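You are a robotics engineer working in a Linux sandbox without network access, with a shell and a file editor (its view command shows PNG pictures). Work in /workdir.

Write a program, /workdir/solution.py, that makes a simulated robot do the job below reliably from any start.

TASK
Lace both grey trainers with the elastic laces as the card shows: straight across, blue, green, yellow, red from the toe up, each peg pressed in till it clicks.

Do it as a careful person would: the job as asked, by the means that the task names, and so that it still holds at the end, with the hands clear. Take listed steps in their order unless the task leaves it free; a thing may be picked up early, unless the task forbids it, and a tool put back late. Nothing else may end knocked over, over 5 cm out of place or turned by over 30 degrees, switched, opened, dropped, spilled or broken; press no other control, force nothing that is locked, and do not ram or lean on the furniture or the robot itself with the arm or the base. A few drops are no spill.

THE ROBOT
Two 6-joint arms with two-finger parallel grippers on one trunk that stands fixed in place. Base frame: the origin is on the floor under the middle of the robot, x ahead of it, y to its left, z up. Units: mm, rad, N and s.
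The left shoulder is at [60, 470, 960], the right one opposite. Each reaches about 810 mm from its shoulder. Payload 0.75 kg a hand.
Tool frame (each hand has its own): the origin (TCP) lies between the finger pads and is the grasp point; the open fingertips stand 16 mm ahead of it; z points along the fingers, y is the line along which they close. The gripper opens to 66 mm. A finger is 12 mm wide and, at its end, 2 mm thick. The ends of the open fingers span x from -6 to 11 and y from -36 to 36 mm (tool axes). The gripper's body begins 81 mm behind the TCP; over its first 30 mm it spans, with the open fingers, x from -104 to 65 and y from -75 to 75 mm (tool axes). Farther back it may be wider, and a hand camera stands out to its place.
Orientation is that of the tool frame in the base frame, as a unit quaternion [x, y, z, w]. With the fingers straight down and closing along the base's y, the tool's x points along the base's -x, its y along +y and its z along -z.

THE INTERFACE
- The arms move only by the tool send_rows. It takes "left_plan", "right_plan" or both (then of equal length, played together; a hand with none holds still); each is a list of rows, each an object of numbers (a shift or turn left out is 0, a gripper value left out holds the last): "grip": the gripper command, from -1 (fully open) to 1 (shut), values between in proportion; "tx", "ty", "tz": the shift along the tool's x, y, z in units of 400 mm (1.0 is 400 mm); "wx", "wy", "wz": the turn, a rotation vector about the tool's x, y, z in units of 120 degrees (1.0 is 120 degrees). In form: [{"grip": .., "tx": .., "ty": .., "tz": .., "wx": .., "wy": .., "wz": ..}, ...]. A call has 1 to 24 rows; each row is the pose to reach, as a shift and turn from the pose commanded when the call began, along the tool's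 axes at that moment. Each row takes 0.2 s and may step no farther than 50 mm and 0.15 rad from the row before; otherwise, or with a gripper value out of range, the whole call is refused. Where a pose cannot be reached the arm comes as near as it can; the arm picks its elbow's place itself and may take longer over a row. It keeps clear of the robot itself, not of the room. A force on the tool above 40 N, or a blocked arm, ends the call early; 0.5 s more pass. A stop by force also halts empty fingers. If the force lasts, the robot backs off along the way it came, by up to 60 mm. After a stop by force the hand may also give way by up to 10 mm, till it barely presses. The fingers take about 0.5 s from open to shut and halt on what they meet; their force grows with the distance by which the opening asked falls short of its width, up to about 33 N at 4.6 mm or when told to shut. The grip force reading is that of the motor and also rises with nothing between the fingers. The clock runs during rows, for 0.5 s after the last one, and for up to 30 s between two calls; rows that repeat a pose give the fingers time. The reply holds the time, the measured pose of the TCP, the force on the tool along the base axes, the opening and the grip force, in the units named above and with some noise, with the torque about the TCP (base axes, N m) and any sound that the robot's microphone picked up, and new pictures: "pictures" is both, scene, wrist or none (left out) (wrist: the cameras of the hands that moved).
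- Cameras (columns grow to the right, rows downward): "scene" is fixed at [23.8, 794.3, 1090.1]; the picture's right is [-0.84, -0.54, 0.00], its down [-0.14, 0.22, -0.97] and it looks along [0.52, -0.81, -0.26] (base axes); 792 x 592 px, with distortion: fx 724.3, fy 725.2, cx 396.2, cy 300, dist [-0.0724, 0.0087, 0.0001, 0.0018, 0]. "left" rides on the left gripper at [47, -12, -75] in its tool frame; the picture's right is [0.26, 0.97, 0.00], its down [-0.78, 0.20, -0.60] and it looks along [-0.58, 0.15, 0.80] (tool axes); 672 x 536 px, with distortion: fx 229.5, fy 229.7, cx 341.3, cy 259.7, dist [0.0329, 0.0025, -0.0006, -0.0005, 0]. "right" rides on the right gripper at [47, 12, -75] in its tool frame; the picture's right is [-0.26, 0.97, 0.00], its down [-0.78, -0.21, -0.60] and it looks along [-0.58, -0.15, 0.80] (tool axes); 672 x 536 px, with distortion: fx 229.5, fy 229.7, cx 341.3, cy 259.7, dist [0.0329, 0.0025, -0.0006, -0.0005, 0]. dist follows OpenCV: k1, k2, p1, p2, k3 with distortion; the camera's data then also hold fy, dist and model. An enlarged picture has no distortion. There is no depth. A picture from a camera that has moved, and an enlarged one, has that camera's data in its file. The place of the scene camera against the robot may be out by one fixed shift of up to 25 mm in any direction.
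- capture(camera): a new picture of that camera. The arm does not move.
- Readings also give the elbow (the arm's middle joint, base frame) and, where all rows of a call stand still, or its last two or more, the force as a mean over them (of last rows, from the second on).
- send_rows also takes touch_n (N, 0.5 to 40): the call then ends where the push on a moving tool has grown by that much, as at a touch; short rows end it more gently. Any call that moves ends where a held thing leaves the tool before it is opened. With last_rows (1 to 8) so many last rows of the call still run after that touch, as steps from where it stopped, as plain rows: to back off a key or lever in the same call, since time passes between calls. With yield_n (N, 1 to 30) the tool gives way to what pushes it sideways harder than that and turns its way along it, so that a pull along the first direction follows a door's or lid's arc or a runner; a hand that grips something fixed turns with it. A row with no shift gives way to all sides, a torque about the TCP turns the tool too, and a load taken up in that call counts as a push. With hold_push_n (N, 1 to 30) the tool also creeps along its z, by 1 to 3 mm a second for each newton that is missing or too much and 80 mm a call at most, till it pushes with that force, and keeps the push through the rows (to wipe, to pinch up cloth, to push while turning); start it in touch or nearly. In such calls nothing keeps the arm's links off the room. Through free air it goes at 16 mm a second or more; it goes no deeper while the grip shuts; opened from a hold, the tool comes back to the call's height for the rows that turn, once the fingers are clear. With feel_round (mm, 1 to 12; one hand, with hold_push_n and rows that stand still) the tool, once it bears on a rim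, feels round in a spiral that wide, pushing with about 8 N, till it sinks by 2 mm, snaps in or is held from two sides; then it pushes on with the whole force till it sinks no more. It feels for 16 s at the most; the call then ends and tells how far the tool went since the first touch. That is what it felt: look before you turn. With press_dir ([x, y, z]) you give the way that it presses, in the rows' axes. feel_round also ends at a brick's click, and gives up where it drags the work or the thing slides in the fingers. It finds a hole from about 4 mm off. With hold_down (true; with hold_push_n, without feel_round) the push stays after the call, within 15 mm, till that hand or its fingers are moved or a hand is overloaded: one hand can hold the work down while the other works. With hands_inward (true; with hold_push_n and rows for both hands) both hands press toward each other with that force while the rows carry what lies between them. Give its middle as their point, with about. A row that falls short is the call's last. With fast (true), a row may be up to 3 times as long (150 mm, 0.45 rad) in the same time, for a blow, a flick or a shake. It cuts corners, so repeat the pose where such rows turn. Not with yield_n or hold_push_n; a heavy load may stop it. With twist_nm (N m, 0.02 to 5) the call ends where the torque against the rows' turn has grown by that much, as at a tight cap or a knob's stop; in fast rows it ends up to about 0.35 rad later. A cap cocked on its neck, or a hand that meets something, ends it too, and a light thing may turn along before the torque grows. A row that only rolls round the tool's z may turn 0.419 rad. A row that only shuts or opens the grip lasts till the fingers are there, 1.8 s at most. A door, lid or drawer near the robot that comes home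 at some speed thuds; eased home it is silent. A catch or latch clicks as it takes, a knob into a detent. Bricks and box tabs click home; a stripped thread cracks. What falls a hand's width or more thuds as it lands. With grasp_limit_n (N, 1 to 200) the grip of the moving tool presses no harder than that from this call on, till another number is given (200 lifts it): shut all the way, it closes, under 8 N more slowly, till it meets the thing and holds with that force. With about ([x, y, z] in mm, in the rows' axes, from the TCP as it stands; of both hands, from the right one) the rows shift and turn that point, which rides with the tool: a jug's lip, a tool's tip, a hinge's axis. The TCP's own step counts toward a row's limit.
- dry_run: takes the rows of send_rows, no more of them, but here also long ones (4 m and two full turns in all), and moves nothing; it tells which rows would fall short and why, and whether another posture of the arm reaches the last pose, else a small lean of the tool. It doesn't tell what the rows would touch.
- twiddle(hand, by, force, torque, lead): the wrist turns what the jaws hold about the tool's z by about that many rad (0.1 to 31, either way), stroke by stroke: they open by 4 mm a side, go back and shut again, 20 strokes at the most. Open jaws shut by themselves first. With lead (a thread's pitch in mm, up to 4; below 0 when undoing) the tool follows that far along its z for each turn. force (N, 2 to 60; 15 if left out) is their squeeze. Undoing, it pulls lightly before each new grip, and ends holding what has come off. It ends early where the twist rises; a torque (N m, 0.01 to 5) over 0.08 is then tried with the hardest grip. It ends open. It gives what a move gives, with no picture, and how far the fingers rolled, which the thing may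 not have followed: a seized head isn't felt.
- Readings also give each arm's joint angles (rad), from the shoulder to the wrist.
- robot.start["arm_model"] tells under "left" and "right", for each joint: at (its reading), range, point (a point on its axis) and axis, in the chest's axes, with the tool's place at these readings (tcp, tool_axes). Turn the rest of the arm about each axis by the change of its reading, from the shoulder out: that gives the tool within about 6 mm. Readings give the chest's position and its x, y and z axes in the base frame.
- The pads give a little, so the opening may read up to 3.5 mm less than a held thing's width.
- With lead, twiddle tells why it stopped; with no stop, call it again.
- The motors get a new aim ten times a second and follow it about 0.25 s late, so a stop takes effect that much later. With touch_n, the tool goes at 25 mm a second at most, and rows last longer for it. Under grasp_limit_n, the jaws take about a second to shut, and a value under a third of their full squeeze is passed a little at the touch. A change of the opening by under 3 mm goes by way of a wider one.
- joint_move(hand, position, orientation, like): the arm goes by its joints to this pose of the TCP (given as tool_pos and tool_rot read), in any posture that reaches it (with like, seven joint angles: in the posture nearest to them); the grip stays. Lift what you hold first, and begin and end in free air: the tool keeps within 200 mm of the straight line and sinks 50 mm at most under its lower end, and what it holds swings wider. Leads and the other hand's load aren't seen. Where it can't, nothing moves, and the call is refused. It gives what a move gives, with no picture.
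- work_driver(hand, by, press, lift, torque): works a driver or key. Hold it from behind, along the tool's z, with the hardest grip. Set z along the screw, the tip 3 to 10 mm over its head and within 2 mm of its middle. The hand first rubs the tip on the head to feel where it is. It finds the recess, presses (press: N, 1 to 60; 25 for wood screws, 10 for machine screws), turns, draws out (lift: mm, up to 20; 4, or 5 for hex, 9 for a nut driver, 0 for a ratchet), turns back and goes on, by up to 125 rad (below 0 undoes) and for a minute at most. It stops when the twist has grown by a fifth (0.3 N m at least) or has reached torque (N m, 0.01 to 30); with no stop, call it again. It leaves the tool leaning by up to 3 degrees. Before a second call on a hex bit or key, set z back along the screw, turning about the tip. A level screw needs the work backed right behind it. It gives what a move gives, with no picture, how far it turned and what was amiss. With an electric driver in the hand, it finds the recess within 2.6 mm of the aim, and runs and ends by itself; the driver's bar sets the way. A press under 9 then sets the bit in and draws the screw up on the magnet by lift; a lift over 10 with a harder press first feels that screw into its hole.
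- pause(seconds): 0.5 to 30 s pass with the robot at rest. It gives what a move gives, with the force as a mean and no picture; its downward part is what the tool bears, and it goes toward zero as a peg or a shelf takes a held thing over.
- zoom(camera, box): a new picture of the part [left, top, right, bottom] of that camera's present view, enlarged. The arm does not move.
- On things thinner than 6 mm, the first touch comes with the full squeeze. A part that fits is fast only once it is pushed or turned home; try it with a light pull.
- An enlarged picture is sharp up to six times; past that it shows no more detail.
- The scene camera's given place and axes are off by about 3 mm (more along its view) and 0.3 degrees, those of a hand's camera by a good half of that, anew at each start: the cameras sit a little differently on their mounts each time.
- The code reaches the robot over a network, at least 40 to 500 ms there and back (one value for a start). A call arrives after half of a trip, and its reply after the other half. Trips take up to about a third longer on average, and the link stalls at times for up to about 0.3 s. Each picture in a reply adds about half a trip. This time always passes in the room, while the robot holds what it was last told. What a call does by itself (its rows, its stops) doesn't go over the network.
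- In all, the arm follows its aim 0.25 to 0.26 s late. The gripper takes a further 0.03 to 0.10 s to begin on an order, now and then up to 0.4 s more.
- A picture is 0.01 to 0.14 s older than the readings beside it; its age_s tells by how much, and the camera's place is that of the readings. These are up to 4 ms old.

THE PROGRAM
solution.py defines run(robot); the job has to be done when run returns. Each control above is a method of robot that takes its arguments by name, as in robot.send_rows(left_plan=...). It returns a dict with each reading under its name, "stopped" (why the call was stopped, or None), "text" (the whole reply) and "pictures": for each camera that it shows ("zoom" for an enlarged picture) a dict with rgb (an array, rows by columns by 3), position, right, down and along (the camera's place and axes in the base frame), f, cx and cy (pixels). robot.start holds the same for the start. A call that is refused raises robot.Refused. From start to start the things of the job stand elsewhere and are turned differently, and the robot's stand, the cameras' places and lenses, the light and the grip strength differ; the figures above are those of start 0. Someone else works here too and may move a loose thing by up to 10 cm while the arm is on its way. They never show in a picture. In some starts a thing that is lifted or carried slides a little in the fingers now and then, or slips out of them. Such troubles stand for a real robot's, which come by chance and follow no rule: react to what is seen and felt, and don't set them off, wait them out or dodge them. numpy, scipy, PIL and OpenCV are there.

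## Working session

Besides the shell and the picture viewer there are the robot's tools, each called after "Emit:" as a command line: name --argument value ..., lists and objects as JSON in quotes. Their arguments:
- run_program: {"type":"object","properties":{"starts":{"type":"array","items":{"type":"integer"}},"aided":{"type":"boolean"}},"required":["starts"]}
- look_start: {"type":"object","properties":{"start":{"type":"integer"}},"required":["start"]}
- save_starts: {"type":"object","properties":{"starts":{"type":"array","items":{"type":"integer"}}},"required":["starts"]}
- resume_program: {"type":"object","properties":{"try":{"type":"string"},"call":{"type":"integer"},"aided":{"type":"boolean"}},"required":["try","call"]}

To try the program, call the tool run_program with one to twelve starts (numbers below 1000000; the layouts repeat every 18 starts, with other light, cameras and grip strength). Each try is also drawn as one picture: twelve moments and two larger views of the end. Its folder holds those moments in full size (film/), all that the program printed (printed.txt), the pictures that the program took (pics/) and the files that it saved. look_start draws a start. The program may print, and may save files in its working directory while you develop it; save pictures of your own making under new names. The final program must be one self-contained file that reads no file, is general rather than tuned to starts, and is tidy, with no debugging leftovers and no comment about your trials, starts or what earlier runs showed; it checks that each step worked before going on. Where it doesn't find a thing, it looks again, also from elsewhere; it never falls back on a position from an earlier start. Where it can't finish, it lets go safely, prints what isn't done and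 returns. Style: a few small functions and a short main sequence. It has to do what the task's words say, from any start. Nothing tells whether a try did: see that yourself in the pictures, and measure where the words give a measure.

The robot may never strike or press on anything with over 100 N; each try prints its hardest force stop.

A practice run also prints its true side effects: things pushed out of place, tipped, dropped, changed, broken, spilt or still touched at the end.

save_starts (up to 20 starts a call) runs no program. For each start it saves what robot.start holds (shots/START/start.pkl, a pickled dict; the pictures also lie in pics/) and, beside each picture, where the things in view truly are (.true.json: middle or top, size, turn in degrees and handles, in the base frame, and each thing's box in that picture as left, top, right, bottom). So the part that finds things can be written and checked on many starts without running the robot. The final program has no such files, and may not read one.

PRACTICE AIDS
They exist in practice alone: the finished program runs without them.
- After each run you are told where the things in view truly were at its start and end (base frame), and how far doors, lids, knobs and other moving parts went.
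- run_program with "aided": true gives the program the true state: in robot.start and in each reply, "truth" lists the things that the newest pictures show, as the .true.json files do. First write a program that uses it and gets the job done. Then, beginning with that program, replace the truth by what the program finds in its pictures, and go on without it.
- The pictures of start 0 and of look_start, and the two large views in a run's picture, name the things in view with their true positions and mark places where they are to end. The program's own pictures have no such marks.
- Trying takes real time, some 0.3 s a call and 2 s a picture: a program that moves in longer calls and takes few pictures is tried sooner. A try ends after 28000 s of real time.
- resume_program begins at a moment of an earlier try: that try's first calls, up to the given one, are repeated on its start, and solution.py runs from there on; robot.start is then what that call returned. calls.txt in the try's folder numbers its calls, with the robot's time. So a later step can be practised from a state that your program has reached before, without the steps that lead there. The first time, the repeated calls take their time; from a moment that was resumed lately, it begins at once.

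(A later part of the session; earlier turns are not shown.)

```bash
cd /workdir && cat src/a_core.py src/b_peg.py
```

```text
from contextlib import suppress

import cv2
import numpy as np
from scipy.optimize import least_squares
from scipy.spatial import cKDTree
from scipy.spatial.transform import Rotation

X_AXIS, Y_AXIS, UP = np.eye(3)
TABLE = 740.0
TIP = np.array([3.6, 0.0, 16.0])


class Failed(Exception):
    """A step did not work out."""


def norm(v):
    return np.linalg.norm(v, axis=-1)


def unit(v):
    return np.asarray(v, float) / np.maximum(norm(v), 1e-12)[..., None]


def dot(a, b):
    return (a * b).sum(-1)


def angle(a, b):
    return np.arccos(np.clip(dot(unit(a), unit(b)), -1, 1))


def across(v, axis):
    return unit(v - axis * dot(v, axis)[..., None])


def turn(v):
    v = np.asarray(v, float)
    return Rotation.from_rotvec(v.reshape(-1, 3)).as_matrix().reshape(v.shape + (3,))


def about(axis, by):
    return turn(np.asarray(by)[..., None] * axis)


def turn_of(R):
    return Rotation.from_matrix(R).as_rotvec()


def apply(R, v):
    return (R @ np.asarray(v, float)[..., None])[..., 0]


def inverse(R):
    return np.swapaxes(R, -1, -2)


def frame(z, x):
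    """Axes with this z, and with x as near as can be to this x."""
    z, x = np.broadcast_arrays(unit(z), x)
    x = across(x, z)
    return np.stack([x, np.cross(z, x), z], -1)


def leaning(lean, bearing):
    return np.stack(np.broadcast_arrays(np.sin(lean) * np.cos(bearing), np.sin(lean) * np.sin(bearing), np.cos(lean)), -1)


def grid(*values):
    return [v.ravel() for v in np.meshgrid(*values, indexing='ij')]


class View:
    """A picture with its camera's place."""

    def __init__(self, picture):
        self.rgb, self.f = picture['rgb'], picture['f']
        self.p = np.array(picture['position'], float)
        self.R = Rotation.from_matrix(np.array([picture[k] for k in ('right', 'down', 'along')]).T).as_matrix()
        self.K = np.array([[self.f, 0, picture['cx']], [0, picture.get('fy', self.f), picture['cy']], [0, 0, 1.0]])
        self.dist = np.array(picture.get('dist', np.zeros(5)), float)
        self.size = np.array(self.rgb.shape[1::-1])
        self.maps = {}

    def pixels(self, X):
        Y = (X - self.p) @ self.R
        x = Y[..., :2] / np.maximum(Y[..., 2:], 1.0)
        r2 = np.minimum(dot(x, x), 6.0)[..., None]
        return x * (1 + self.dist[0] * r2 + self.dist[1] * r2 * r2) * self.K.diagonal()[:2] + self.K[:2, 2]

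    def shows(self, X, margin=2):
        uv = self.pixels(X)
        return ((uv > margin) & (uv < self.size - margin)).all(-1)

    def scale(self, X):
        """Pixels to the millimetre at a point."""
        return self.f / np.maximum((X - self.p) @ self.R[:, 2], 1.0)

    def rays(self, uv):
        """The rays of pixels in an enlarged picture."""
        x = (np.reshape(uv, (-1, 2)) - self.K[:2, 2]) / self.K.diagonal()[:2]
        return unit(np.c_[x, np.ones(len(x))] @ self.R.T)

    def at_height(self, uv, z):
        d = self.rays(uv)
        return self.p + d * ((z - self.p[2]) / np.minimum(d[:, 2], -0.01))[:, None]


class Arm:
    """One arm: its kinematics, their calibration, its moves and its camera."""
    JOINTS = [0, 1, 3, 4, 5, 6]
    TOOL = frame(X_AXIS, -UP)
    CORNERS = np.hstack([grid([4], [-35, 35], [16, -10]), grid([-22, 22], [-60, 60], [-46]), grid([-30, 30], [-75, 75], [-81]),
                         grid([66], [0], [-70]), grid([-104], [-24, 24], [-100, -135]), grid([-45, 45], [-45, 45], [-150])]).T

    def __init__(self, robot, side):
        self.robot, self.side, self.sign = robot, side, 1 if side == 'left' else -1
        model = robot.start['arm_model'][side]
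        points, at = np.array(model['point']), model['at']
        self.limits = np.array(model['range'])[self.JOINTS]
        self.shoulder = points[1] + np.round(robot.start['chest position'], -1)
        self.upper, self.fore, self.hand = norm(np.diff([points[1], points[3], points[5], model['tcp']], axis=0))
        self.bend = angle(points[3] - points[1], UP) - at[1]
        self.offsets, self.mount, self.bias = np.zeros((3, 6))
        self.grip, self.aim, self.synced, self.clicks = -1.0, None, False, 0
        self.lens = View(self.note(robot.send_rows(**{side + '_plan': [{'tz': 0.0}] * 2}, pictures='wrist'))['pictures'][side])
        self.eye = (self.lens.p - self.p) @ self.R, self.R.T @ self.lens.R

    def forward(self, q):
        q = np.moveaxis(q, -1, 0)
        waist = about(UP, -self.sign * q[0])
        fore = waist @ about(Y_AXIS, q[1] + q[2] - np.pi / 2)
        R = fore @ about(X_AXIS, -self.sign * q[3]) @ about(Y_AXIS, q[4]) @ about(X_AXIS, -self.sign * q[5]) @ self.TOOL
        elbow = self.shoulder + self.upper * leaning(q[1] + self.bend, -self.sign * q[0])
        return elbow + self.fore * fore[..., 0] + self.hand * R[..., 2], R

    def backward(self, p, R):
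        w = p - self.hand * R[..., 2] - self.shoulder
        bearing, d = np.arctan2(w[..., 1], w[..., 0]), norm(w)
        flex = np.arccos(np.clip((d * d - self.upper ** 2 - self.fore ** 2) / (2 * self.upper * self.fore), -1, 1))
        lean = angle(w, UP) - np.arctan2(self.fore * np.sin(flex), self.upper + self.fore * np.cos(flex))
        W = inverse(about(UP, bearing) @ about(Y_AXIS, lean + flex - np.pi / 2)) @ R @ self.TOOL.T
        rolls = np.arctan2(W[..., 1, 0], -W[..., 2, 0]), np.arctan2(W[..., 0, 1], W[..., 0, 2])
        return np.stack([-self.sign * bearing, lean - self.bend, flex + self.bend, -self.sign * rolls[0],
                         np.arccos(np.clip(W[..., 0, 0], -1, 1)), -self.sign * rolls[1]], -1)

    def pose(self, q):
        return self.forward(q + self.offsets)

    def joints(self, p, R):
        return self.backward(p, R) - self.offsets

    def room(self, q):
        """How far these joint angles are from a limit, a stretched elbow or a straight wrist (rad)."""
        low, high = np.maximum(self.limits[:, 0], [-9, -9, 0.5, -9, 0.2, -9]), np.minimum(self.limits[:, 1] - 0.04, [9, 9, 2.55, 9, 9, 9])
        return np.minimum(q - low, high - q).min(-1)

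    def near_stand(self, p, R):
        """By how much the hand at these poses comes too near to the beam that bears the arms, or to its own shoulder (mm)."""
        X = p[..., None, :] + self.CORNERS @ inverse(R) - self.shoulder
        beam = np.hypot(np.maximum(X[..., 0] - 100, 0), np.maximum(X[..., 2] + 140, 0))
        return np.maximum(np.maximum(33 - beam, 115 - norm(X[..., :2])).max(-1), 0)

    def raised(self, q, height):
        """The posture with the fingertips at least this high, and as much nearer or farther as the reach asks for."""
        p, R = self.pose(q)
        if p[2] >= height:
            return q
        p[2] = height
        w = p - self.hand * R[:, 2] - self.shoulder
        span = np.sqrt(np.maximum(np.array([300, 592]) ** 2 - w[2] ** 2, 150 ** 2))
        p[:2] += unit(w[:2]) * (np.clip(norm(w[:2]), *span) - norm(w[:2]))
        return np.clip(np.unwrap([q, self.joints(p, R)], axis=0)[1], self.limits[:, 0] + 0.04, self.limits[:, 1] - 0.04)

    def note(self, reply):
        self.reply, self.width = reply, reply[self.side + '_grip_width']
        self.clicks += 'snap' in str(reply.get('heard'))
        q = np.array(reply[self.side + '_joint angles'])[self.JOINTS]
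        p = self.forward(q + np.vstack([np.zeros(6), 1e-4 * np.eye(6)]))[0]
        J = (p[1:] - p[0]) / 1e-4
        self.q = q + np.linalg.solve(J @ J.T + np.eye(6) * 330 ** 2, J @ (reply[self.side + '_tool_pos'] - p[0]))
        self.p, self.R = self.pose(self.q)
        return reply

    def lag(self, q, way):
        """How far the joints stay from their command, by their weight and friction; way is 1 rising, -1 falling."""
        p, R = self.forward(q)
        reach = norm((p - 110 * R[:, 2] - self.shoulder)[:2])
        rising = np.array([-2.5, 0.01 * reach, 0, -2, -3, -2]) / 1000
        falling = np.array([2.7, 3.5 + 0.061 * reach, 14, 5, 4, 2]) / 1000
        return (rising + falling) / 2 + way * (rising - falling) / 2

    def sync(self):
        """Set the commanded pose anew; only in free air."""
        q = self.q - self.lag(self.q, 0)
        p, R = self.forward(q)
        try:
            self.note(self.robot.joint_move(hand=self.side, position=list(p), orientation=list(Rotation.from_matrix(R).as_quat()), like=list(np.insert(q, 2, 0))))
            self.aim, self.synced = (p, R), True
        except self.robot.Refused:
            say('SYNC REFUSED', self.q)  #dbg
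            self.aim = self.aim or (p, R)

    def send(self, rows, **options):
        """Send rows; gives whether they ran to their end."""
        rows = [dict(zip(('grip', 'tx', 'ty', 'tz', 'wx', 'wy', 'wz'), map(float, [self.grip, *row]))) for row in rows]
        try:
            reply = self.note(self.robot.send_rows(**{self.side + '_plan': rows}, **options))
            if not (reply['stopped'] or 'measured one' in reply['text'] or 'out of reach' in reply['text']):
                return True
            say('STOP', stop_text(reply), self.q)  #dbg
        except self.robot.Refused as refusal:
            say('REFUSED', refusal)  #dbg
            self.note(self.robot.pause(seconds=0.5))
        self.aim, self.synced = self.forward(self.q), False
        return False

    def follow(self, path, **options):
        """Pass through these joint angles, aiming off by the joints' lag."""
        aims, way = [], np.zeros(6)
        for before, q in zip([self.q, *path], path):
            way = np.clip(way + (q - before) / 0.001, -1, 1)
            aims.append(q - self.lag(q, way) - self.bias)
        for first in range(0, len(aims), 24):
            (p0, R0), (p, R) = self.aim, self.forward(np.array(aims[first:first + 24]))
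            self.aim = p[-1], R[-1]
            if not self.send(np.c_[(p - p0) @ R0 / 400, turn_of(R0.T @ R) / np.radians(120)], **options):
                raise Failed('the arm was stopped')

    def line(self, start, goal, step):
        """The joint angles along a straight move of the fingertips."""
        (p0, R0), (p, R) = start, goal
        w, shift = turn_of(R @ R0.T), p + R @ TIP - p0 - R0 @ TIP
        n = int(max(norm(shift) / step, norm(w) / 0.07)) + 1
        s = np.arange(n + 1)[:, None] / n
        axes = turn(s * w) @ R0
        return self.joints(p0 + R0 @ TIP + s * shift - axes @ TIP, axes)

    def smooth(self, path):
        return self.room(path[1:]).min() > -0.08 and np.abs(np.diff(path, axis=0)).max() < 0.45

    def miss(self, p, R):
        return self.p + self.R @ TIP - p - R @ TIP

    def go(self, p, R, step=25, within=np.inf, loose=np.zeros(3)):
        """Move straight to a pose, and home in till the fingertips are within so much of it, or thrice that along the loose way."""
        path = self.line((self.p, self.R), (p, R), step)
        if not self.smooth(path):
            raise Failed('a pose is out of reach')
        self.follow(path[1:])
        for count in range(6):
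            miss = self.miss(p, R)
            if norm(miss - 2 / 3 * loose * (miss @ loose)) < within * (1 + 0.1 * count):
                break
            self.bias = np.clip(self.bias + 0.6 * (self.q - path[-1]), -0.006, 0.006)
            self.follow(path[-1:])
        self.count = count  #dbg

    def swing(self, q, fast=True):
        """Go by the joints."""
        self.bias = np.zeros(6)
        if not self.synced:
            self.sync()
        p, R = self.pose(np.linspace(self.q, q, 41))
        pace = max(norm(np.diff(p, axis=0)).max() / 30, norm(turn_of(inverse(R[1:]) @ R[:-1])).max() / 0.11, np.abs(q - self.q).max() / 40 / 0.15)
        self.follow([*np.linspace(self.q, q, int(40 * pace / (2.2 if fast else 1)) + 2)[1:], q, q], fast=fast)

    def open_to(self, width, **options):
        self.grip = np.clip(1 - width / 33.0, -1, 1)
        self.send(np.zeros((2, 6)), **options)

    def place(self, view):
        """Move a hand picture's camera from where it is read to where it truly is."""
        if not hasattr(view, 'q'):
            R = view.R @ self.eye[1].T
            view.q, view.width = self.backward(view.p - R @ self.eye[0], R), self.width
        view.tool = p, R = self.pose(view.q)
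        view.p, view.R = p + R @ (self.eye[0] + self.mount[:3]), R @ turn(self.mount[3:]) @ self.eye[1]
        return view

    def zoom(self, X, radius):
        """An enlarged picture that reaches so far round a point."""
        lens = self.lens
        lens.p, lens.R = self.p + self.R @ self.eye[0], self.R @ self.eye[1]
        half = np.clip(lens.scale(X) * radius, 45, 260) * np.array([1.25, 1])
        uv = np.clip(lens.pixels(X), half, lens.size - half)
        return self.place(View(self.robot.zoom(camera=self.side, box=[int(v) for v in np.r_[uv - half, uv + half]])['pictures']['zoom']))


# A lace's length between the middles of its pegs' heads; the tints at which its colour begins and is certain.
LACES = {'blue': (55.5, 0.1, 0.4), 'green': (60.5, 0.15, 0.45), 'yellow': (64.5, 0.58, 0.78), 'red': (69.0, 0.56, 0.74)}
COLOURS = list(LACES)
# A peg: half its head's length, the head's radius and that of its rounded top edge, and how far the pin reaches from its middle.
HEAD, RADIUS, ROUNDING, PIN_TIP = 6.0, 5.7, 1.5, 14.0
CIRCLE = leaning(np.pi / 2, np.arange(48) * np.pi / 24)[:, :2]
SPHERE = leaning(np.arccos(np.linspace(-1, 1, 400)), np.arange(400) * 2.39996)


def sample(img, uv):
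    flat = np.zeros((uv.size // 2000 + 1, 1000, 2), np.float32)
    flat.ravel()[:uv.size] = uv.ravel()
    out = cv2.remap(img, flat, None, cv2.INTER_LINEAR, borderMode=cv2.BORDER_REPLICATE)
    return out.reshape((-1,) + img.shape[2:])[:uv.size // 2].reshape(uv.shape[:-1] + img.shape[2:])


def tint(view, colour):
    """For each pixel, 1 where it has a lace's colour and 0 where it hasn't."""
    if colour not in view.maps:
        r, g, b = cv2.split(cv2.GaussianBlur(view.rgb.astype(np.float32), (0, 0), 0.6))
        if colour == 'blue':
            main, rest, full = b, np.maximum(r, 0.8 * g), 0.6
        elif colour == 'green':
            main, rest, full = g, np.maximum(r, b), 0.5
        elif colour == 'yellow':
            main, rest, full = g, b + 2 * np.maximum(g - r, 0) + np.maximum(r - 1.8 * g, 0), 0.88
        else:
            main, rest, full = r, np.maximum(g, b), 0.8
        low, high = LACES[colour][1:]
        view.maps[colour] = np.clip(((main - rest) / (main + 6) / full - low) / (high - low), 0, 1)
    return view.maps[colour]


def disc(radius):
    return cv2.getStructuringElement(cv2.MORPH_ELLIPSE, (int(2 * radius) | 1,) * 2)


def solid(view, colour, scale):
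    """A colour's map with the highlights on the pegs filled in."""
    return cv2.morphologyEx(tint(view, colour), cv2.MORPH_CLOSE, np.ones((int(3.5 * scale) | 1,) * 2))


def cords(view, colour, scale):
    """Where a picture shows a colour too thin to be a peg's head."""
    coloured = solid(view, colour, 0.6 * scale)
    return cv2.dilate(1.0 * (coloured - cv2.dilate(cv2.morphologyEx(coloured, cv2.MORPH_OPEN, disc(2.8 * scale)), disc(0.7 * scale)) > 0.5), disc(1.3 * scale))


def behind_fingers(view, X):
    """Which points the fingers hide from the hand's camera."""
    p, R = view.tool
    eye, X = (view.p - p) @ R, (X - p) @ R
    share = (np.array([16.5, 13, 9, 4, -3, -12, -25, -40]) - eye[2]) / (X[..., 2:] - eye[2])
    x, y, z = (eye[k] + share * (X[..., k, None] - eye[k]) for k in range(3))
    back = TIP[2] + 0.5 - z
    return ((share < 1) & (np.abs(x - TIP[0]) < 5.5 + 0.36 * back) & (np.abs(y) > view.width / 2 - 0.3)).any(-1)


class Peg:
    """The middle of a peg's head, its axis toward the pin, and the way in which the cord leaves it."""

    def __init__(self, centre, axis, cord):
        self.centre, self.axis, self.cord = centre, axis, cord

    def moved(self, p, R):
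        return Peg(p + apply(R, self.centre), apply(R, self.axis), apply(R, self.cord))

    def seen_from(self, p, R):
        return self.moved(-apply(inverse(R), p), inverse(R))

    def __getitem__(self, i):
        return Peg(self.centre[i], self.axis[i], self.cord[i])

    def axes(self):
        return frame(self.axis, self.cord)

    def nudged(self, x):
        R = turn(x[..., 3:])
        return Peg(self.centre + x[..., :3], apply(R, self.axis), apply(R, self.cord))


class Patch:
    """The part of a picture round a peg, as a bundle of rays; it tells how well a pose of the peg fits it."""

    def __init__(self, view, colour, X, step, corded=True):
        u, w = grid(*[np.arange(-13, 13.1, step)] * 2)
        points = X + np.c_[u, w][np.hypot(u, w) < 13] @ frame(X - view.p, view.R[:, 0]).T[:2]
        uv, blur = view.pixels(points), 0.35 * step * view.scale(X)
        use = view.shows(points) & ~behind_fingers(view, points) & (sample(view.rgb, uv)[:, :2].min(1) < 235)
        if not corded:
            use &= sample(cords(view, colour, view.scale(X)), uv) < 0.5
        self.view, self.step, self.corded, self.rays = view, step, corded, unit(points[use] - view.p)
        seen = sample(cv2.GaussianBlur(tint(view, colour), (0, 0), blur), uv[use])
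        ground = np.percentile(np.r_[seen[seen < 0.6], 0], 65)
        self.seen = np.maximum(seen - ground, 0) / (1 - ground)

    def beside(self, centre, axis):
        """Where a line passes each ray: the distances along and across it, and the cosine and sine between them."""
        e = centre - self.view.p
        depth, cos = e @ self.rays.T, axis @ self.rays.T
        sin = np.sqrt(np.maximum(1 - cos * cos, 1e-6))
        u = (dot(e, axis)[..., None] - depth * cos) / sin
        return u, np.sqrt(np.maximum(dot(e, e)[..., None] - depth * depth - u * u, 0)), cos, sin

    def soft(self, outside):
        return np.clip(0.5 - outside / (1.2 * self.step), 0, 1)

    def rod(self, centre, axis, start, end):
        u, w, _, sin = self.beside(centre, axis)
        return self.soft(np.hypot(w, np.clip(0, u + start * sin, u + end * sin)) - 1.75)

    def head(self, centre, axis):
        u, w, cos, sin = self.beside(centre, axis)
        edge = np.where(u > 0, ROUNDING, 0.5)
        u = np.abs(u) - (HEAD - edge) * sin
        outside = np.max([u * np.cos(t) + w * np.sin(t) - (RADIUS - edge) * np.hypot(cos * np.cos(t), np.sin(t))
                          for t in (0, .1, .25, .45, .7, 1.0, 1.3, np.pi / 2)], axis=0)
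        return self.soft(outside - edge) * (1 - self.rod(centre, axis, 7.0, 12.5) * (cos < 0))

    def misses(self, peg):
        return np.maximum(self.head(peg.centre, peg.axis), self.corded * self.rod(peg.centre, peg.cord, 6, 14)) - self.seen

    def pin_shows(self, centre, axis):
        """Above 0 where the picture has a pin's two edges along this axis, below 0 where it should have them but hasn't."""
        view, along = self.view, np.arange(7.5, 12.1, 0.75)
        side = unit(np.cross(axis, centre - view.p))
        middle = centre + along[:, None] * axis[:, None]
        colours = np.log(sample(view.rgb, view.pixels(middle[:, :, None] + np.arange(-3.3, 3.4, 0.3)[:, None] * side[:, None, None])) + 15.0)
        steps = colours[:, :, 3:] - colours[:, :, :-3]
        ray = unit(centre - view.p)
        cos = (axis @ ray)[:, None]
        shows = ((cos < 0) | (along * np.sqrt(1 - cos * cos) > HEAD * (np.sqrt(1 - cos * cos) + cos) + 0.5)) & view.shows(middle) & ~behind_fingers(view, middle)
        edges = norm((steps * shows[..., None, None]).sum(1)) / np.maximum(shows.sum(1), 1)[:, None]
        return (np.minimum(np.minimum(edges[:, 2:7].max(1), edges[:, -7:-2].max(1)), 0.5) - 0.2) * shows.mean(1)


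def refine(patches, peg, prior=None):
    """Bring a pose to its best fit; gives it with the area that still differs (square millimetres a picture)."""
    steps = np.vstack([np.zeros(6), np.diag([0.1] * 3 + [0.02] * 3)])
    for _ in range(12):
        tried = peg.nudged(steps)
        misses = np.hstack([patch.misses(tried) * patch.step for patch in patches])
        area = np.abs(misses[0]).sum() * patches[0].step / len(patches)
        if prior:
            misses = np.hstack([misses, prior(tried)])
        J = misses[1:] - misses[0]
        peg = peg.nudged(-np.linalg.solve(J @ J.T + 0.01 * np.eye(6), J @ misses[0]) @ steps[1:])
    return peg, area


def fit_peg(views, colour, centre, floor):
    """The pose of the peg whose head is near a point, and the area that doesn't fit. Its pin doesn't reach below the floor."""
    def sunk(centre, axis):
        return 8 * np.maximum(floor - 2 - (centre + PIN_TIP * axis)[..., 2], 0)
    patches = [Patch(view, colour, centre, 1.0) for view in views]
    cost = sunk(centre, SPHERE) + sum(((patch.head(centre, SPHERE) - patch.seen) ** 2).sum(1) - 25 * patch.pin_shows(centre, SPHERE) for patch in patches)
    stubs = sum((patch.rod(centre, SPHERE, 6, 14) * (1 - 2 * patch.seen) * (norm(np.cross(patch.rays, centre - patch.view.p)) > 8)).sum(1) for patch in patches)
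    square = np.where(np.abs(SPHERE @ SPHERE.T) < 0.15, stubs, np.inf)
    cost, fits = cost + square.min(1), []
    for _ in range(3):
        i = cost.argmin()
        cost[SPHERE @ SPHERE[i] > 0.8] = np.inf
        for axis in (SPHERE[i], -SPHERE[i]):
            peg, area = refine(patches, Peg(centre, axis, across(SPHERE[square[i].argmin()], axis)))
            near = unit(peg.axis + 0.06 * np.vstack([np.zeros(3), np.eye(3), -np.eye(3)]))
            fits.append((area + sunk(peg.centre, peg.axis) - 25 * np.mean([patch.pin_shows(peg.centre, near) for patch in patches], axis=0).max(), peg))
    peg = min(fits, key=lambda fit: fit[0])[1]
    return refine([Patch(view, colour, peg.centre, 0.5) for view in views], peg)


def find_pegs(views, colour, X, reach, heights, floor):
    """The pegs of a colour that these pictures show within reach of a point, the best fits first."""
    x, y, z = grid(np.arange(-reach, reach, 2.0), np.arange(-reach, reach, 2.0), np.arange(*heights, 2.0))
    points, fill = np.c_[X[0] + x, X[1] + y, z], []
    for view in views:
        k = view.scale(X)
        fill.append(sample(cv2.GaussianBlur(solid(view, colour, k), (0, 0), 3.5 * k), view.pixels(points)) * view.shows(points, 4 * k))
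        points, fill = points[fill[-1] > 0.52], [f[fill[-1] > 0.52] for f in fill]
    score, fits = np.mean(fill, axis=0), []
    while score.any() and len(fits) < 3:
        centre = points[score.argmax()]
        fits.append(fit_peg(views, colour, centre, floor(centre)))
        score = score * np.all([norm(np.cross(points - centre, unit(centre - view.p))) > 9 for view in views], axis=0)
    return [peg for peg, area in sorted(fits, key=lambda fit: fit[1]) if area < 45]


def track_peg(view, colour, peg):
    """A peg's pose in a single new picture, and the area that doesn't fit. Its depth is taken as known."""
    ray = unit(peg.centre - view.p)

    def near(tried):
        return np.c_[2 * (tried.centre - peg.centre) @ ray, 15 * (tried.axis - peg.axis), 5 * (tried.cord - peg.cord)]
    rough = refine([Patch(view, colour, peg.centre, 1.2)], peg, near)[0]
    return refine([Patch(view, colour, rough.centre, 0.5)], rough, near)


def pitched(view, colour, peg):
    """Set a gripped peg's pitch between the fingers by the edges of its head: the two ends, and the rim that faces the camera."""
    hinge, ray = view.tool[1][:, 1], unit(peg.centre - view.p)
    logs = np.log(cv2.GaussianBlur(view.rgb.astype(np.float32), (0, 0), 0.12 * view.scale(peg.centre)) + 20)
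    pitch, shift = grid(np.radians(np.arange(-45, 46, 1.5)), np.arange(-1.5, 1.55, 0.1))
    tried = peg.nudged(np.c_[np.outer(shift, np.cross(ray, hinge)), np.outer(pitch, hinge)])
    arc = apply(about(tried.axis, np.linspace(-0.75, 0.75, 11)[:, None]), -across(ray, tried.axis))
    way, facing, core = across(tried.axis, ray), np.sign(tried.axis @ ray), RADIUS - ROUNDING

    def edges(*rings, out=0.0):
        X = np.array([tried.centre + np.reshape(radius, (-1, 1)) * arc + along * tried.axis + out * way for radius, along in rings])
        steps = sample(logs, view.pixels(X + 0.1 * way)) - sample(logs, view.pixels(X - 0.1 * way))
        return np.log(0.1 + 5 * norm(steps.mean(1))).mean(0)
    ends = edges((-facing * core, ROUNDING - HEAD), out=-ROUNDING) + edges((facing * RADIUS, HEAD - 0.2))
    rounded = edges(*[(core + ROUNDING * np.sin(t), ROUNDING * (1 - np.cos(t)) - HEAD) for t in np.linspace(0.3, 1.5, 5)])
    top = 3 * rounded - 2 * edges((core - 0.6, -HEAD), (core - 1.2, -HEAD), (RADIUS, -3.7), (RADIUS, -2.9))
    underside = 2 * edges((RADIUS, HEAD - 0.2)) - edges((RADIUS - 1, HEAD - 0.2), (RADIUS, HEAD - 1.2))
    outline = 0.16 * (Patch(view, colour, peg.centre, 0.8, corded=False).misses(tried) ** 2).sum(1)
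    return tried[np.argmax(ends + np.where(facing > 0, top, underside) - outline - pitch ** 2 - 0.2 * shift ** 2)]


def held_peg(view, colour, guess):
    """The pose of a gripped peg in the tool's axes, and the area that doesn't fit."""
    ray = unit(guess.centre - (view.p - view.tool[0]) @ view.tool[1])

    def gripped(tried):
        held = tried.seen_from(*view.tool)
        shift = held.centre - guess.centre
        return np.c_[3 * held.centre[:, 1], 40 * held.axis[:, 1], 0.3 * shift, 0.5 * shift @ ray, 2 * (held.axis - guess.axis), 3 * (held.cord - guess.cord)]
    patch = Patch(view, colour, guess.moved(*view.tool).centre, 0.8, corded=False)
    fits = [refine([patch], guess.nudged(np.array([shift, 0, 0, 0, pitch, 0])).moved(*view.tool), gripped) for shift in (-3, 0, 3) for pitch in (-0.35, 0, 0.35)]
    peg = min(fits, key=lambda fit: fit[1] + norm(gripped(fit[0][None]))[0] ** 2)[0]
    peg, area = refine([Patch(view, colour, peg.centre, 0.35, corded=False)], peg, gripped)
    peg = pitched(view, colour, peg)
    patch, spins = Patch(view, colour, peg.centre, 0.6), np.linspace(-0.8, 0.8, 17)
    ways = about(peg.axis, spins) @ peg.cord
    stubs = patch.rod(peg.centre, ways, 6, 14) * (1 - patch.head(peg.centre, peg.axis)) @ (2 * patch.seen - 1)
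    peg.cord = ways[np.argmax(stubs - 30 * spins ** 2)]
    return peg.seen_from(*view.tool), area
```

```bash
cd /workdir && cat src/c_shoe.py src/d_bench.py
```

```text
# A left shoe's eyelets, pair by pair from the toe, outer one first (x to the toe, y to the left), and their axes.
EYELET_HEIGHT = 78.6
EYELETS = np.array([[37.2, 25.6, -6.7], [37.2, -25.7, -6.8], [12.2, 27.5, -1.7], [12.4, -27.3, -1.8],
                    [-12.5, 28.6, 3.2], [-12.0, -28.55, 2.9], [-37.55, 29.75, 7.8], [-36.9, -29.9, 6.8]])
EYELET_AXES = unit([[.32, -.04, .95], [.32, .03, .95], [.22, .12, .97], [.21, -.14, .97],
                    [.26, .2, .945], [.22, -.25, .94], [.19, .36, .91], [.14, -.53, .84]])
HOLE = 2.25
# Cross-sections of a shoe from heel to toe: place, half width, and height against the middle of the eyelets.
SECTIONS = np.array([[-156, 0, 5], [-148, 24, 12], [-130, 36, 10], [-100, 42, 8], [-60, 44, 11], [-37, 45, 7.3], [37, 53, -7],
                     [60, 53, -14], [90, 47, -20], [108, 36, -27], [126, 0, -45]])


def fit_disc(grey, centre, shape):
    """The ellipse that bounds a dark disc in a lighter ring, or None."""
    radii = np.linspace(0.3, 1.7, 29)
    for _ in range(3):
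        spokes = CIRCLE @ shape.T
        profile = sample(grey, centre + radii[:, None] * spokes[:, None])
        dark, light = np.median(profile[:, :4]), np.median(profile[:, 19:27], axis=1)
        if np.percentile(light, 15) < 1.45 * dark:
            return None
        level = (dark + np.minimum(light, np.median(light))) / 2
        k, j = np.maximum((profile > level[:, None]).argmax(1), 1), np.arange(len(CIRCLE))
        r = radii[k - 1] + 0.05 * np.clip((level - profile[j, k - 1]) / (profile[j, k] - profile[j, k - 1] + 1e-6), 0, 1)
        centre, (a, b), t = cv2.fitEllipse((centre + r[:, None] * spokes).astype(np.float32))
        if not 0.5 < a <= b < 200:
            return None
        centre, shape = np.array(centre), about(UP, np.radians(t))[:2, :2] * [a / 2, b / 2]
    return (centre, shape) if r.std() < 0.05 + 0.25 / a else None


def dark_discs(rgb, radius):
    """The dark discs of about this radius (pixels): their middles and radii, and the ratio of blue to red round them."""
    colour = rgb.astype(np.float32)
    grey = cv2.GaussianBlur(colour.mean(2), (0, 0), 0.6) + 8
    found = []
    for level in np.geomspace(16, 150, 18):
        _, labels, stats, centres = cv2.connectedComponentsWithStats((grey < level).astype(np.uint8), connectivity=4)
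        area = stats[:, 4]
        for i in np.flatnonzero((area > 0.4 * radius ** 2) & (area < 9 * radius ** 2) & (area > 0.4 * stats[:, 2] * stats[:, 3])):
            x, y, w, h = stats[i, :4]
            if i == 0 or any(norm(centres[i] - c) < max(2, min(w, h) / 2) for c, _ in found):
                continue
            spread, axes = np.linalg.eigh(np.cov(np.argwhere(labels[y:y + h, x:x + w] == i)[:, ::-1].T, bias=True) + np.eye(2) / 12)
            if spread[0] > 0.06 * spread[1] and area[i] > 0.88 * 4 * np.pi * np.sqrt(spread.prod()):
                found += filter(None, [fit_disc(grey, centres[i], axes * 2 * np.sqrt(spread))])
    around = [np.median(sample(colour, c + 3.0 * CIRCLE @ shape.T), axis=0) for c, shape in found]
    return np.array([[*c, np.linalg.norm(shape, 2), b / (r + 1)] for (c, shape), (r, _, b) in zip(found, around)]).reshape(-1, 4)


def holes(view, X):
    """The pixels of the holes that a picture shows at about the height of a point, and which of them lie in something grey."""
    if 'holes' not in view.maps:
        discs = dark_discs(view.rgb, HOLE * view.scale(X))
        size = discs[:, 2] / HOLE / view.scale(view.at_height(discs[:, :2], X[2]))
        discs = discs[(size > 0.6) & (size < 1.7)]
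        view.maps['holes'] = discs[:, :2], discs[:, 3] > 0.7
    return view.maps['holes']


def heads(view, colour, X):
    """The pixels of the pegs' heads that a picture shows at about the distance of a point."""
    k = view.scale(X)
    fill = cv2.GaussianBlur(solid(view, colour, k), (0, 0), 3.5 * k)
    return np.argwhere((fill == cv2.dilate(fill, disc(5 * k))) & (fill > 0.52))[:8, ::-1].astype(float)


def flat(X):
    return X[..., :2] @ [1, 1j]


class Shoe:
    def __init__(self, sign, p, R):
        self.sign, self.p, self.R, self.clicked = sign, np.array(p, float), R, np.zeros(8, bool)

    def eyelets(self):
        return self.p + (EYELETS * [1, self.sign, 1]) @ self.R.T

    def axes(self):
        return (EYELET_AXES * [1, self.sign, 1]) @ self.R.T

    def marks(self):
        """The empty eyelets, and the heads of the pegs in the others."""
        return self.eyelets() + HEAD * self.axes() * self.clicked[:, None]

    def seat(self, k):
        """The pose of a peg that is home in an eyelet."""
        eyelets, axis = self.eyelets(), self.axes()[k]
        return Peg(eyelets[k] + HEAD * axis, -axis, across(eyelets[k ^ 1] - eyelets[k], axis))

    def above(self, X, margin=0.0):
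        """How far points are above the shoe and its laces, grown sideways by a margin."""
        along, aside, z = np.moveaxis((X - self.p) @ self.R, -1, 0)
        tongue = (np.abs(aside) + margin < 16) & (np.abs(along + 5) < 50)
        x, y = along - np.clip(along, -margin, margin), np.maximum(np.abs(aside) - margin, 0)
        half, top = (np.interp(x, SECTIONS[:, 0], SECTIONS[:, k]) for k in (1, 2))
        above = z + EYELET_HEIGHT + 8 * tongue - (top + EYELET_HEIGHT) * np.maximum(1 - ((y + 0.01) / (half + 0.001)) ** 6, 0) ** 0.2
        for k in np.flatnonzero(self.clicked):
            x, y, top = (EYELETS[k] + HEAD * EYELET_AXES[k]) * [1, self.sign, 1]
            over_peg = np.hypot(along - x, aside - y) < 7.5 + margin
            over_cord = self.clicked[k ^ 1] & (np.abs(along - x) < 4 + margin) & (np.abs(aside) < abs(y))
            above = np.where(over_peg | over_cord, np.minimum(above, z - top - 5 - 2 * over_peg), above)
        return above

    def match(self, view, within):
        """The numbers and pixels of the marks that show near where they are expected."""
        (seen, grey), marks, found = holes(view, self.p), self.marks(), {}
        for k in np.flatnonzero(view.shows(marks, 4 * view.scale(self.p)) & ~behind_fingers(view, marks)):
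            if self.clicked[k]:
                peg, area = track_peg(view, COLOURS[k // 2], self.seat(k))
                near = view.pixels(peg.centre[None])[:int(area < 30)]
            else:
                near = seen[grey]
            near = near[norm(near - view.pixels(marks[k])) < within * view.scale(marks[k])]
            if len(near) == 1:
                found[k] = near[0]
        return np.array(list(found), int), np.reshape(list(found.values()), (-1, 2))

    def search(self, view):
        """All full patterns of marks in a picture: for each, its middle and its marks' numbers and pixels."""
        (seen, grey), marks = holes(view, self.p), self.marks()
        seen = [heads(view, COLOURS[k // 2], marks[k]) if self.clicked[k] else seen[grey] for k in range(8)]
        P = [np.r_[flat(view.at_height(uv, mark[2])), 1e6] for uv, mark in zip(seen, marks)]
        M, guesses, patterns = flat(marks), [], []
        for k in (0, 2, 4, 6):
            outer, inner = grid(P[k], P[k + 1])
            ratio = (outer - inner) / (M[k] - M[k + 1])
            ok = (np.abs(np.abs(ratio) - 1) < 0.2) & (np.abs(np.angle(ratio)) < 1.2)
            guesses += [[np.abs(points - guess) for points, guess in zip(P, a + r * (M - M[k]))] for a, r in zip(outer[ok], ratio[ok])]
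        for misses in sorted(guesses, key=lambda misses: sum(min(miss.min(), 7) for miss in misses)):
            ks = np.flatnonzero([miss.min() < 7 for miss in misses])
            middle = np.mean([P[k][misses[k].argmin()] - M[k] for k in ks]) + flat(self.p)
            if len(ks) >= (5 if self.clicked[ks].any() else 7) and all(abs(middle - other) > 60 for other, _, _ in patterns):
                patterns.append((middle, ks, np.array([seen[k][misses[k].argmin()] for k in ks])))
        return patterns

    def fit(self, sights, shift, spin, rough=False):
        """Slide and turn the shoe on the table so that its marks lie where pictures show them; gives how many of them do."""
        model = self.marks() - self.p
        blur = np.concatenate([0.25 + 0.3 * self.clicked[ks] for _, ks, _ in sights])[:, None]

        def misses(x):
            marks = self.p + [*x[:2], 0] + model @ about(UP, x[2]).T
            return np.vstack([(view.pixels(marks[ks]) - seen) / view.scale(self.p) for view, ks, seen in sights])
        x = np.zeros(3)
        for loss in ('linear',) if rough else ('soft_l1', 'cauchy'):
            x = least_squares(lambda x: np.r_[(misses(x) / blur).ravel(), x / [shift, shift, spin]], x, x_scale=[1, 1, 0.01], loss=loss, f_scale=2.5).x
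        good = (norm(misses(x)) < 1.5).sum()
        say('  shoe', [list(map(int, ks)) for _, ks, _ in sights], x[:2], np.degrees(x[2]).round(1), norm(misses(x)), level=2)  #dbg
        if rough or good >= 2:
            self.p, self.R = self.p + [*x[:2], 0], about(UP, x[2]) @ self.R
        return good

    def follow(self, views):
        """Keep up with small shifts of the shoe; gives how many marks bear its pose out."""
        return self.fit([(view, *self.match(view, 6)) for view in views], 3, 0.02)


def bearing_to(a, b):
    return np.arctan2(b[1] - a[1], b[0] - a[0])


def view_pose(arm, X, distance, lean, side=0.0, roll=0.0):
    """Joint angles that put a point in plain view. The hand leans back to its shoulder, or so far to the side of it."""
    back = leaning(lean + np.arange(0.01, 0.7, 0.08), bearing_to(X, arm.shoulder) + arm.sign * side)
    R = frame(-back, -UP) @ about(UP, arm.sign * roll)
    q = arm.joints(X - apply(R, [15 - 0.12 * (distance - 100), 0, distance]), R)
    return next(iter(q[arm.room(q) > 0.1]), None)


def parked(arm):
    return arm.joints(np.array([340, arm.sign * 430, 1000.0]), frame(-leaning(0.3, np.pi), -X_AXIS))


def find_shoes(arms):
    """The left and the right shoe."""
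    shoes = []
    for x, y in ((470, 80), (400, 80), (540, 80), (440, 170), (440, 0), (520, 170), (520, 0), (340, 80)):
        for arm in arms:
            X = np.array([x, arm.sign * y, TABLE + EYELET_HEIGHT])
            arm.swing(view_pose(arm, X, 200, 0.2, 0.3))
            view = arm.zoom(X, 140)
            arm.swing(parked(arm))
            for _, ks, seen in Shoe(1, X, np.eye(3)).search(view):
                shoe = Shoe(1, X, np.eye(3))
                shoe.fit([(view, ks, seen)], 300, 1, rough=True)
                if all(norm(shoe.p - other.p) > 80 for other in shoes):
                    shoes.append(shoe)
            if len(shoes) == 2:
                shoes.sort(key=lambda shoe: -shoe.p[1])
                shoes[1].sign = -1
                return shoes
    raise Failed('the two shoes were not found')


def fit_arm(arm, shoe, sights):
    """Fit the joints' offsets, the camera's seat and the shoe's pose to pictures of the eyelets; gives each picture's miss (mm)."""
    def misses(x):
        arm.offsets, arm.mount, shoe.p, shoe.R = np.r_[0, x[:5]], x[5:11], x[11:14], turn(x[14:])
        return [(arm.place(view).pixels(shoe.eyelets()[ks]) - seen).ravel() / view.scale(shoe.p) for view, ks, seen in sights]

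    def weighed(x):
        usual = np.r_[x[:11], x[13] - TABLE - EYELET_HEIGHT, x[14:16]] / [.006, .006, .04, .04, .04, 1.5, 1.5, 1.5, .003, .003, .003, 0.2, .01, .01]
        return np.r_[np.concatenate(misses(x)) / 0.15, usual]
    x = np.r_[arm.offsets[1:], arm.mount, shoe.p, turn_of(shoe.R)]
    left = misses(least_squares(weighed, x, x_scale='jac', loss='soft_l1', f_scale=2, max_nfev=15).x)
    arm.note(arm.reply)
    return np.array([np.sqrt(np.mean(miss ** 2)) for miss in left])


def calibrate(arm, shoe):
    """Look at the eyelets from many sides, to learn where the hand truly is."""
    sights = []
    for lean, side, roll, distance in ((.35, 0, 0, 120), (.4, -.6, 0, 90), (.45, -.3, -1.5, 100), (.6, -.5, np.pi, 100), (.4, -.9, np.pi, 60),
                                       (.5, .8, 0, 110), (.45, .3, 1.5, 70), (.75, .6, np.pi, 70), (.5, 1.0, np.pi, 110), (.7, -.5, np.pi, 45)):
        q = view_pose(arm, shoe.p, distance, lean, side, roll)
        if q is None:
            continue
        arm.swing(q)
        view = arm.zoom(shoe.p, 65)
        found = [pattern[1:] for pattern in shoe.search(view) if abs(pattern[0] - flat(shoe.p)) < 70]
        ks, seen = found[0] if found else shoe.match(view, 5 if len(sights) >= 4 else 0)
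        if len(ks) >= 4:
            sights.append((view, ks, seen))
            misses = fit_arm(arm, shoe, sights)
    while len(sights) >= 5 and misses.max() > 0.45:
        sights.pop(misses.argmax())
        misses = fit_arm(arm, shoe, sights)
    say('calibrated', arm.side, len(sights), misses.max().round(2), shoe.p)  #dbg
    if len(sights) < 5:
        raise Failed('the eyelets of the %s shoe were not seen well enough' % arm.side)


BOARD = np.array([75.0, 55.0, 12.0])
BOARD_HOLES = np.array([x + y for x in (-54, -18, 18, 54) for y in (31j, -31j)])
OPENING = 21.0


def hand_points(width):
    """Points on the outside of the hand at an opening, in the tool's axes."""
    back, edge, face, finger = grid([0, 2.5, 5, 8, 12, 17, 24, 33, 45, 58], [-1, 0, 1], [0, 1], [-1, 1])
    fingers = np.c_[TIP[0] + edge * (5 + 0.36 * back), finger * (width / 2 + face * (2 + 0.27 * back)), TIP[2] - back]
    body = [grid([-22, 22], [-width / 2 - 32, width / 2 + 32], [-46]), grid([-30, 0, 30], [-75, -38, 0, 38, 75], [-81]),
            grid([48, 66], [-22, 22], [-70]), grid([-104, -70], [-24, 24], [-100]), grid([-100], [-24, 24], [-135]),
            grid([-45, 45], [-45, 45], [-150, -215])]
    return np.vstack([fingers] + [np.transpose(part) for part in body])


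class Bench:
    """One arm with its shoe, and what it knows of the room round them."""

    def __init__(self, arm, shoe, shoes):
        self.arm, self.shoe, self.shoes = arm, shoe, shoes
        self.other, self.middle = shoes[shoe is shoes[0]], (shoes[0].p + shoes[1].p) / 2
        self.board, self.loose, self.clutter = None, {}, np.zeros((0, 3))
        self.focus, self.held, self.taken_at = shoe.p, None, None

    def beside_shoe(self, x, y):
        return np.stack(np.broadcast_arrays(self.middle[0] + x, self.middle[1] + self.arm.sign * (y + 82), TABLE), -1)

    def on_board(self, X, margin=0.0):
        if self.board is None:
            return np.zeros(X.shape[:-1], bool)
        return np.max(np.abs((X - self.board[0]) @ self.board[1])[..., :2] - BOARD[:2], axis=-1) < margin

    def floor(self, X, margin=-6.0):
        return TABLE + BOARD[2] * self.on_board(X, margin)

    def above(self, X, margin=0.0):
        """How far points are above the table, the board and the shoes."""
        return np.min([X[..., 2] - self.floor(X, margin + 2)] + [shoe.above(X, margin) for shoe in self.shoes], axis=0)

    def unknown(self, X):
        """How high things may stand: the card behind the toes and other work to the sides, beyond the lace in hand."""
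        ahead, aside = np.abs(X - self.middle)[..., 1], np.abs(self.focus - self.middle)[1]
        card = np.clip(2.6 * (X[..., 0] - max(self.middle[0] + 150, self.focus[0] + 25)), 0, 215)
        return np.maximum(card, np.clip(1.3 * (ahead - max(385, aside + 25)), 0, 140))

    def crowding(self, p, R, width=OPENING, margin=0.0):
        """By how much the hand at these poses comes too near to something (mm)."""
        points = hand_points(width)
        need = margin + 0.07 * (TIP[2] - points[:, 2])
        X = p[..., None, :] + points @ inverse(R)
        short = np.maximum(need - np.minimum(self.above(X, need), X[..., 2] - TABLE - self.unknown(X)), 0).max(-1)
        if len(self.clutter) and not margin:
            gaps = cKDTree(self.clutter).query(X[..., :84, :], distance_upper_bound=3)[0]
            short = short + np.minimum(np.maximum(2.5 - gaps, 0).sum(-1) / 4, 3)
        return short

    def travel(self, goal):
        """Go to a posture by a way that is high enough, also for a lace that hangs from the hand."""
        arm, hanging = self.arm, 0 if self.held is None else 88
        for height in TABLE + np.array([0, 70, 110, 140, 170, 200, 235, 270]):
            first, last = arm.raised(arm.q, height), arm.raised(goal, height)
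            p, R = arm.pose(np.linspace(first, last, 25))
            if (self.crowding(p, R, arm.width, 18) + arm.near_stand(p, R)).max() == 0 and self.above(p + R @ TIP, 25).min() > hanging:
                break
        for q, fast in ((first, False), (last, not hanging), (goal, False)):
            if np.abs(q - arm.q).max() > 0.02 or q is goal and last is not goal:
                arm.swing(q, fast)

    def views_of(self, X, distance, radius, count):
        """Pictures of a point from different sides, none of them from behind a shoe."""
        arm, views = self.arm, []
        lean, side, roll = grid(np.arange(0.02, 0.9, 0.12), np.arange(-2.0, 2.1, 0.4) + np.random.uniform(-0.2, 0.2), [-0.8, 0, 0.8])
        R = frame(-leaning(lean, bearing_to(X, arm.shoulder) + side), leaning(np.pi / 2, bearing_to(X, arm.shoulder) + roll))
        p = X - R @ [15 - 0.12 * (distance - 100) + 45 * (self.held is not None), 0, distance]
        q, eyes = arm.joints(p, R), p + R @ arm.eye[0]
        rays = unit(eyes - X)
        blocked = (self.above(X + np.arange(25, 130, 10)[:, None, None] * rays) < 6).any(0)
        cost = 100 * (arm.room(q) < 0.1) + 30 * arm.near_stand(p, R) + 10 * self.crowding(p, R, 66, 18) + 10 * blocked + 2 * angle(rays, UP) + np.random.uniform(0, 0.4, len(q))
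        for _ in range(count):
            i = np.argmin(cost + 0.3 * np.abs(q - arm.q).max(1))
            if cost[i] >= 100:
                raise Failed('a place cannot be looked at')
            self.travel(q[i])
            views.append(arm.zoom(X, radius))
            cost = cost + 25 * np.maximum(0.6 - angle(rays, rays[i]), 0)
        return views

    def find_shoe(self, sure=True):
        """Look for the shoe where it was, and then round about."""
        shoe = self.shoe
        for x, y, radius in ((0, 0, 90), (0, 0, 150), (50, 60, 130), (-60, 60, 130), (-60, -50, 130), (50, -50, 130)):
            view = self.views_of(shoe.p + [x, self.arm.sign * y, 0], 1.2 * radius + 30, radius, 1)[0]
            found = [pattern for pattern in shoe.search(view) if abs(pattern[0] - flat(self.other.p)) > 60 and abs(pattern[0] - flat(shoe.p)) < 140]
            if found:
                shoe.fit([(view, *found[0][1:])], 300, 1, rough=True)
                if not sure or shoe.follow([view] if radius < 100 else self.views_of(shoe.p, 130, 75, 2)) >= 4:
                    return
        raise Failed('the shoe was not found')

    def find_board(self, view):
        """The board beside the shoe is known by its four pairs of holes."""
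        X = self.beside_shoe(0, 160) + BOARD[2] * UP
        P = flat(view.at_height(holes(view, X)[0], X[2]))
        a, b, row = grid(P, P, BOARD_HOLES[::2].real)
        way, best = (a - b) / 62.5j, 5
        ok = (np.abs(np.abs(way) - 1) < 0.14) & (np.abs(np.angle(way)) < 0.6)
        for pair, way, row in zip((a + b)[ok] / 2, way[ok] / np.abs(way[ok]), row[ok]):
            middle = pair - row * way
            count = (np.abs((middle + way * BOARD_HOLES)[:, None] - P).min(1) < 5.5).sum()
            if count > best:
                best, self.board = count, (np.array([middle.real, middle.imag, X[2]]), about(UP, np.angle(way)))
        say('board', best, self.board and self.board[0] - self.shoe.p, level=2)  #dbg
        return best

    def landed(self, view, uv):
        """Where the rays of these pixels come to the height of a lace that lies on something."""
        X = view.p + np.arange(60, 700, 2.0)[:, None, None] * view.rays(uv)
        return X[(self.above(X) < 6).argmax(0), np.arange(len(uv))]

    def sightings(self, view, colour):
        """Patches of a colour that may be a loose lace, the likeliest first, each as a few points."""
        mask = cv2.morphologyEx((tint(view, colour) > 0.3).astype(np.uint8), cv2.MORPH_CLOSE, np.ones((9, 9)))
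        _, labels, stats, _ = cv2.connectedComponentsWithStats(mask)
        found = []
        for i in np.flatnonzero(stats[1:, 4] > 25)[:40] + 1:
            uv = np.argwhere(labels == i)[:, ::-1]
            X = self.landed(view, uv[::len(uv) // 40 + 1])
            middle, length = (X.min(0) + X.max(0)) / 2, norm(X[:, None] - X).max()
            area, (ahead, aside, _) = len(uv) / view.scale(middle) ** 2, middle - self.shoe.p
            if 60 < area < 1100 and -270 < ahead < 235 and -200 < self.arm.sign * aside < 680 and not (norm(middle - self.other.p) < 70):
                found.append((abs(length - LACES[colour][0] - 12), X))
        return [X for _, X in sorted(found, key=lambda f: f[0])]

    def own(self, X):
        return self.arm.sign * (X[:, 1].mean() - self.shoe.p[1]) > -60

    def survey(self):
        """Look over the table, part by part; yields the pictures."""
        for x, y in ((-10, 160), (-20, 300), (-130, 170), (120, 170), (-30, 75), (130, 320), (-120, 320), (0, 0), (-40, -85), (150, -40), (-170, -40),
                     (-80, 450), (80, 450), (-80, 570), (80, 570)):
            self.focus = X = self.beside_shoe(x, y)
            self.arm.open_to(66)
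            try:
                yield self.views_of(X, 230, 170, 1)[0]
            except Failed:
                continue

    def inspect(self, colour, X):
        """The pegs of a colour that lie round a point; other laces near them are noted."""
        self.focus = X
        self.arm.open_to(66)
        views = self.views_of(X, 105, 62, 2)
        on_shoe = min(norm(X - shoe.p) for shoe in self.shoes) < 170
        if norm(X - self.shoe.p) < 70 and self.shoe.follow(views) < 3:
            self.find_shoe()
        pegs = find_pegs(views, colour, X, 64, (TABLE, TABLE + (115 if on_shoe else 60)), self.floor)
        points = np.vstack([np.zeros((0, 3))] + [peg.centre + np.transpose(grid(*[np.arange(-30, 31, 2)] * 2, np.arange(-10, 11, 2))) for peg in pegs])
        filled = [np.all([sample(tint(view, other), view.pixels(points)) > 0.5 for view in views], axis=0) for other in LACES if other != colour]
        self.clutter = points[np.any(filled, axis=0) & (self.above(points) > 0)]
        say(' see', colour, [describe(self, peg) for peg in pegs], len(self.clutter))  #dbg
        KEEP[-1]['pegs'] = KEEP[-2]['pegs'] = [(peg.centre, peg.axis, peg.cord) for peg in pegs]  #dbg
        return pegs

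    def places(self, colour):
        """Where to look for a lace: in its eyelets once it is begun; else where it was last seen, then all over the table."""
        k = 2 * COLOURS.index(colour)
        if self.shoe.clicked[k:k + 2].any():
            for _ in range(2):
                yield self.shoe.marks()[k:k + 2]
            return
        if colour in self.loose:
            yield self.loose.pop(colour)
        across_the_shoe = []
        for view in self.survey():
            for X in self.sightings(view, colour)[:3]:
                if self.own(X):
                    yield X
                else:
                    across_the_shoe.append(X)
        yield from across_the_shoe

    def find_lace(self, colour):
        """The pegs of this side's lace of a colour."""
        for X in self.places(colour):
            pegs = self.inspect(colour, (X.min(0) + X.max(0)) / 2)
            if len(pegs) == 1:
                pegs = max(self.inspect(colour, pegs[0].centre + 25 * pegs[0].cord * [1, 1, 0]), pegs, key=len)
            if pegs:
                self.loose[colour] = np.linspace(pegs[0].centre, pegs[:2][-1].centre, 8)
                return pegs[:2]
        raise Failed('the lace was not found')

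    def look_round(self):
        """Note where the board and the laces lie."""
        for count, view in enumerate(self.survey()):
            if self.board is None:
                self.find_board(view)
            for colour in LACES:
                for X in self.sightings(view, colour)[:1]:
                    if colour not in self.loose and self.own(X) and abs(norm(X[:, None] - X).max() - LACES[colour][0] - 12) < 18:
                        self.loose[colour] = X
            if len(self.loose) == len(LACES) and self.board or count == 5:
                break
        say('survey', count, {c: (X.mean(0) - self.shoe.p)[:2].round() for c, X in self.loose.items()}, level=2)  #dbg

    def get_ready(self):
        """Calibrate the arm on its shoe, which is sought anew if that fails, and look round."""
        try:
            calibrate(self.arm, self.shoe)
        except Failed:
            self.arm.offsets, self.arm.mount = np.zeros((2, 6))
            self.shoe.p[2], self.shoe.R = TABLE + EYELET_HEIGHT, frame(UP, self.shoe.R[:, 0])
            self.find_shoe(sure=False)
            raise
        self.look_round()
```

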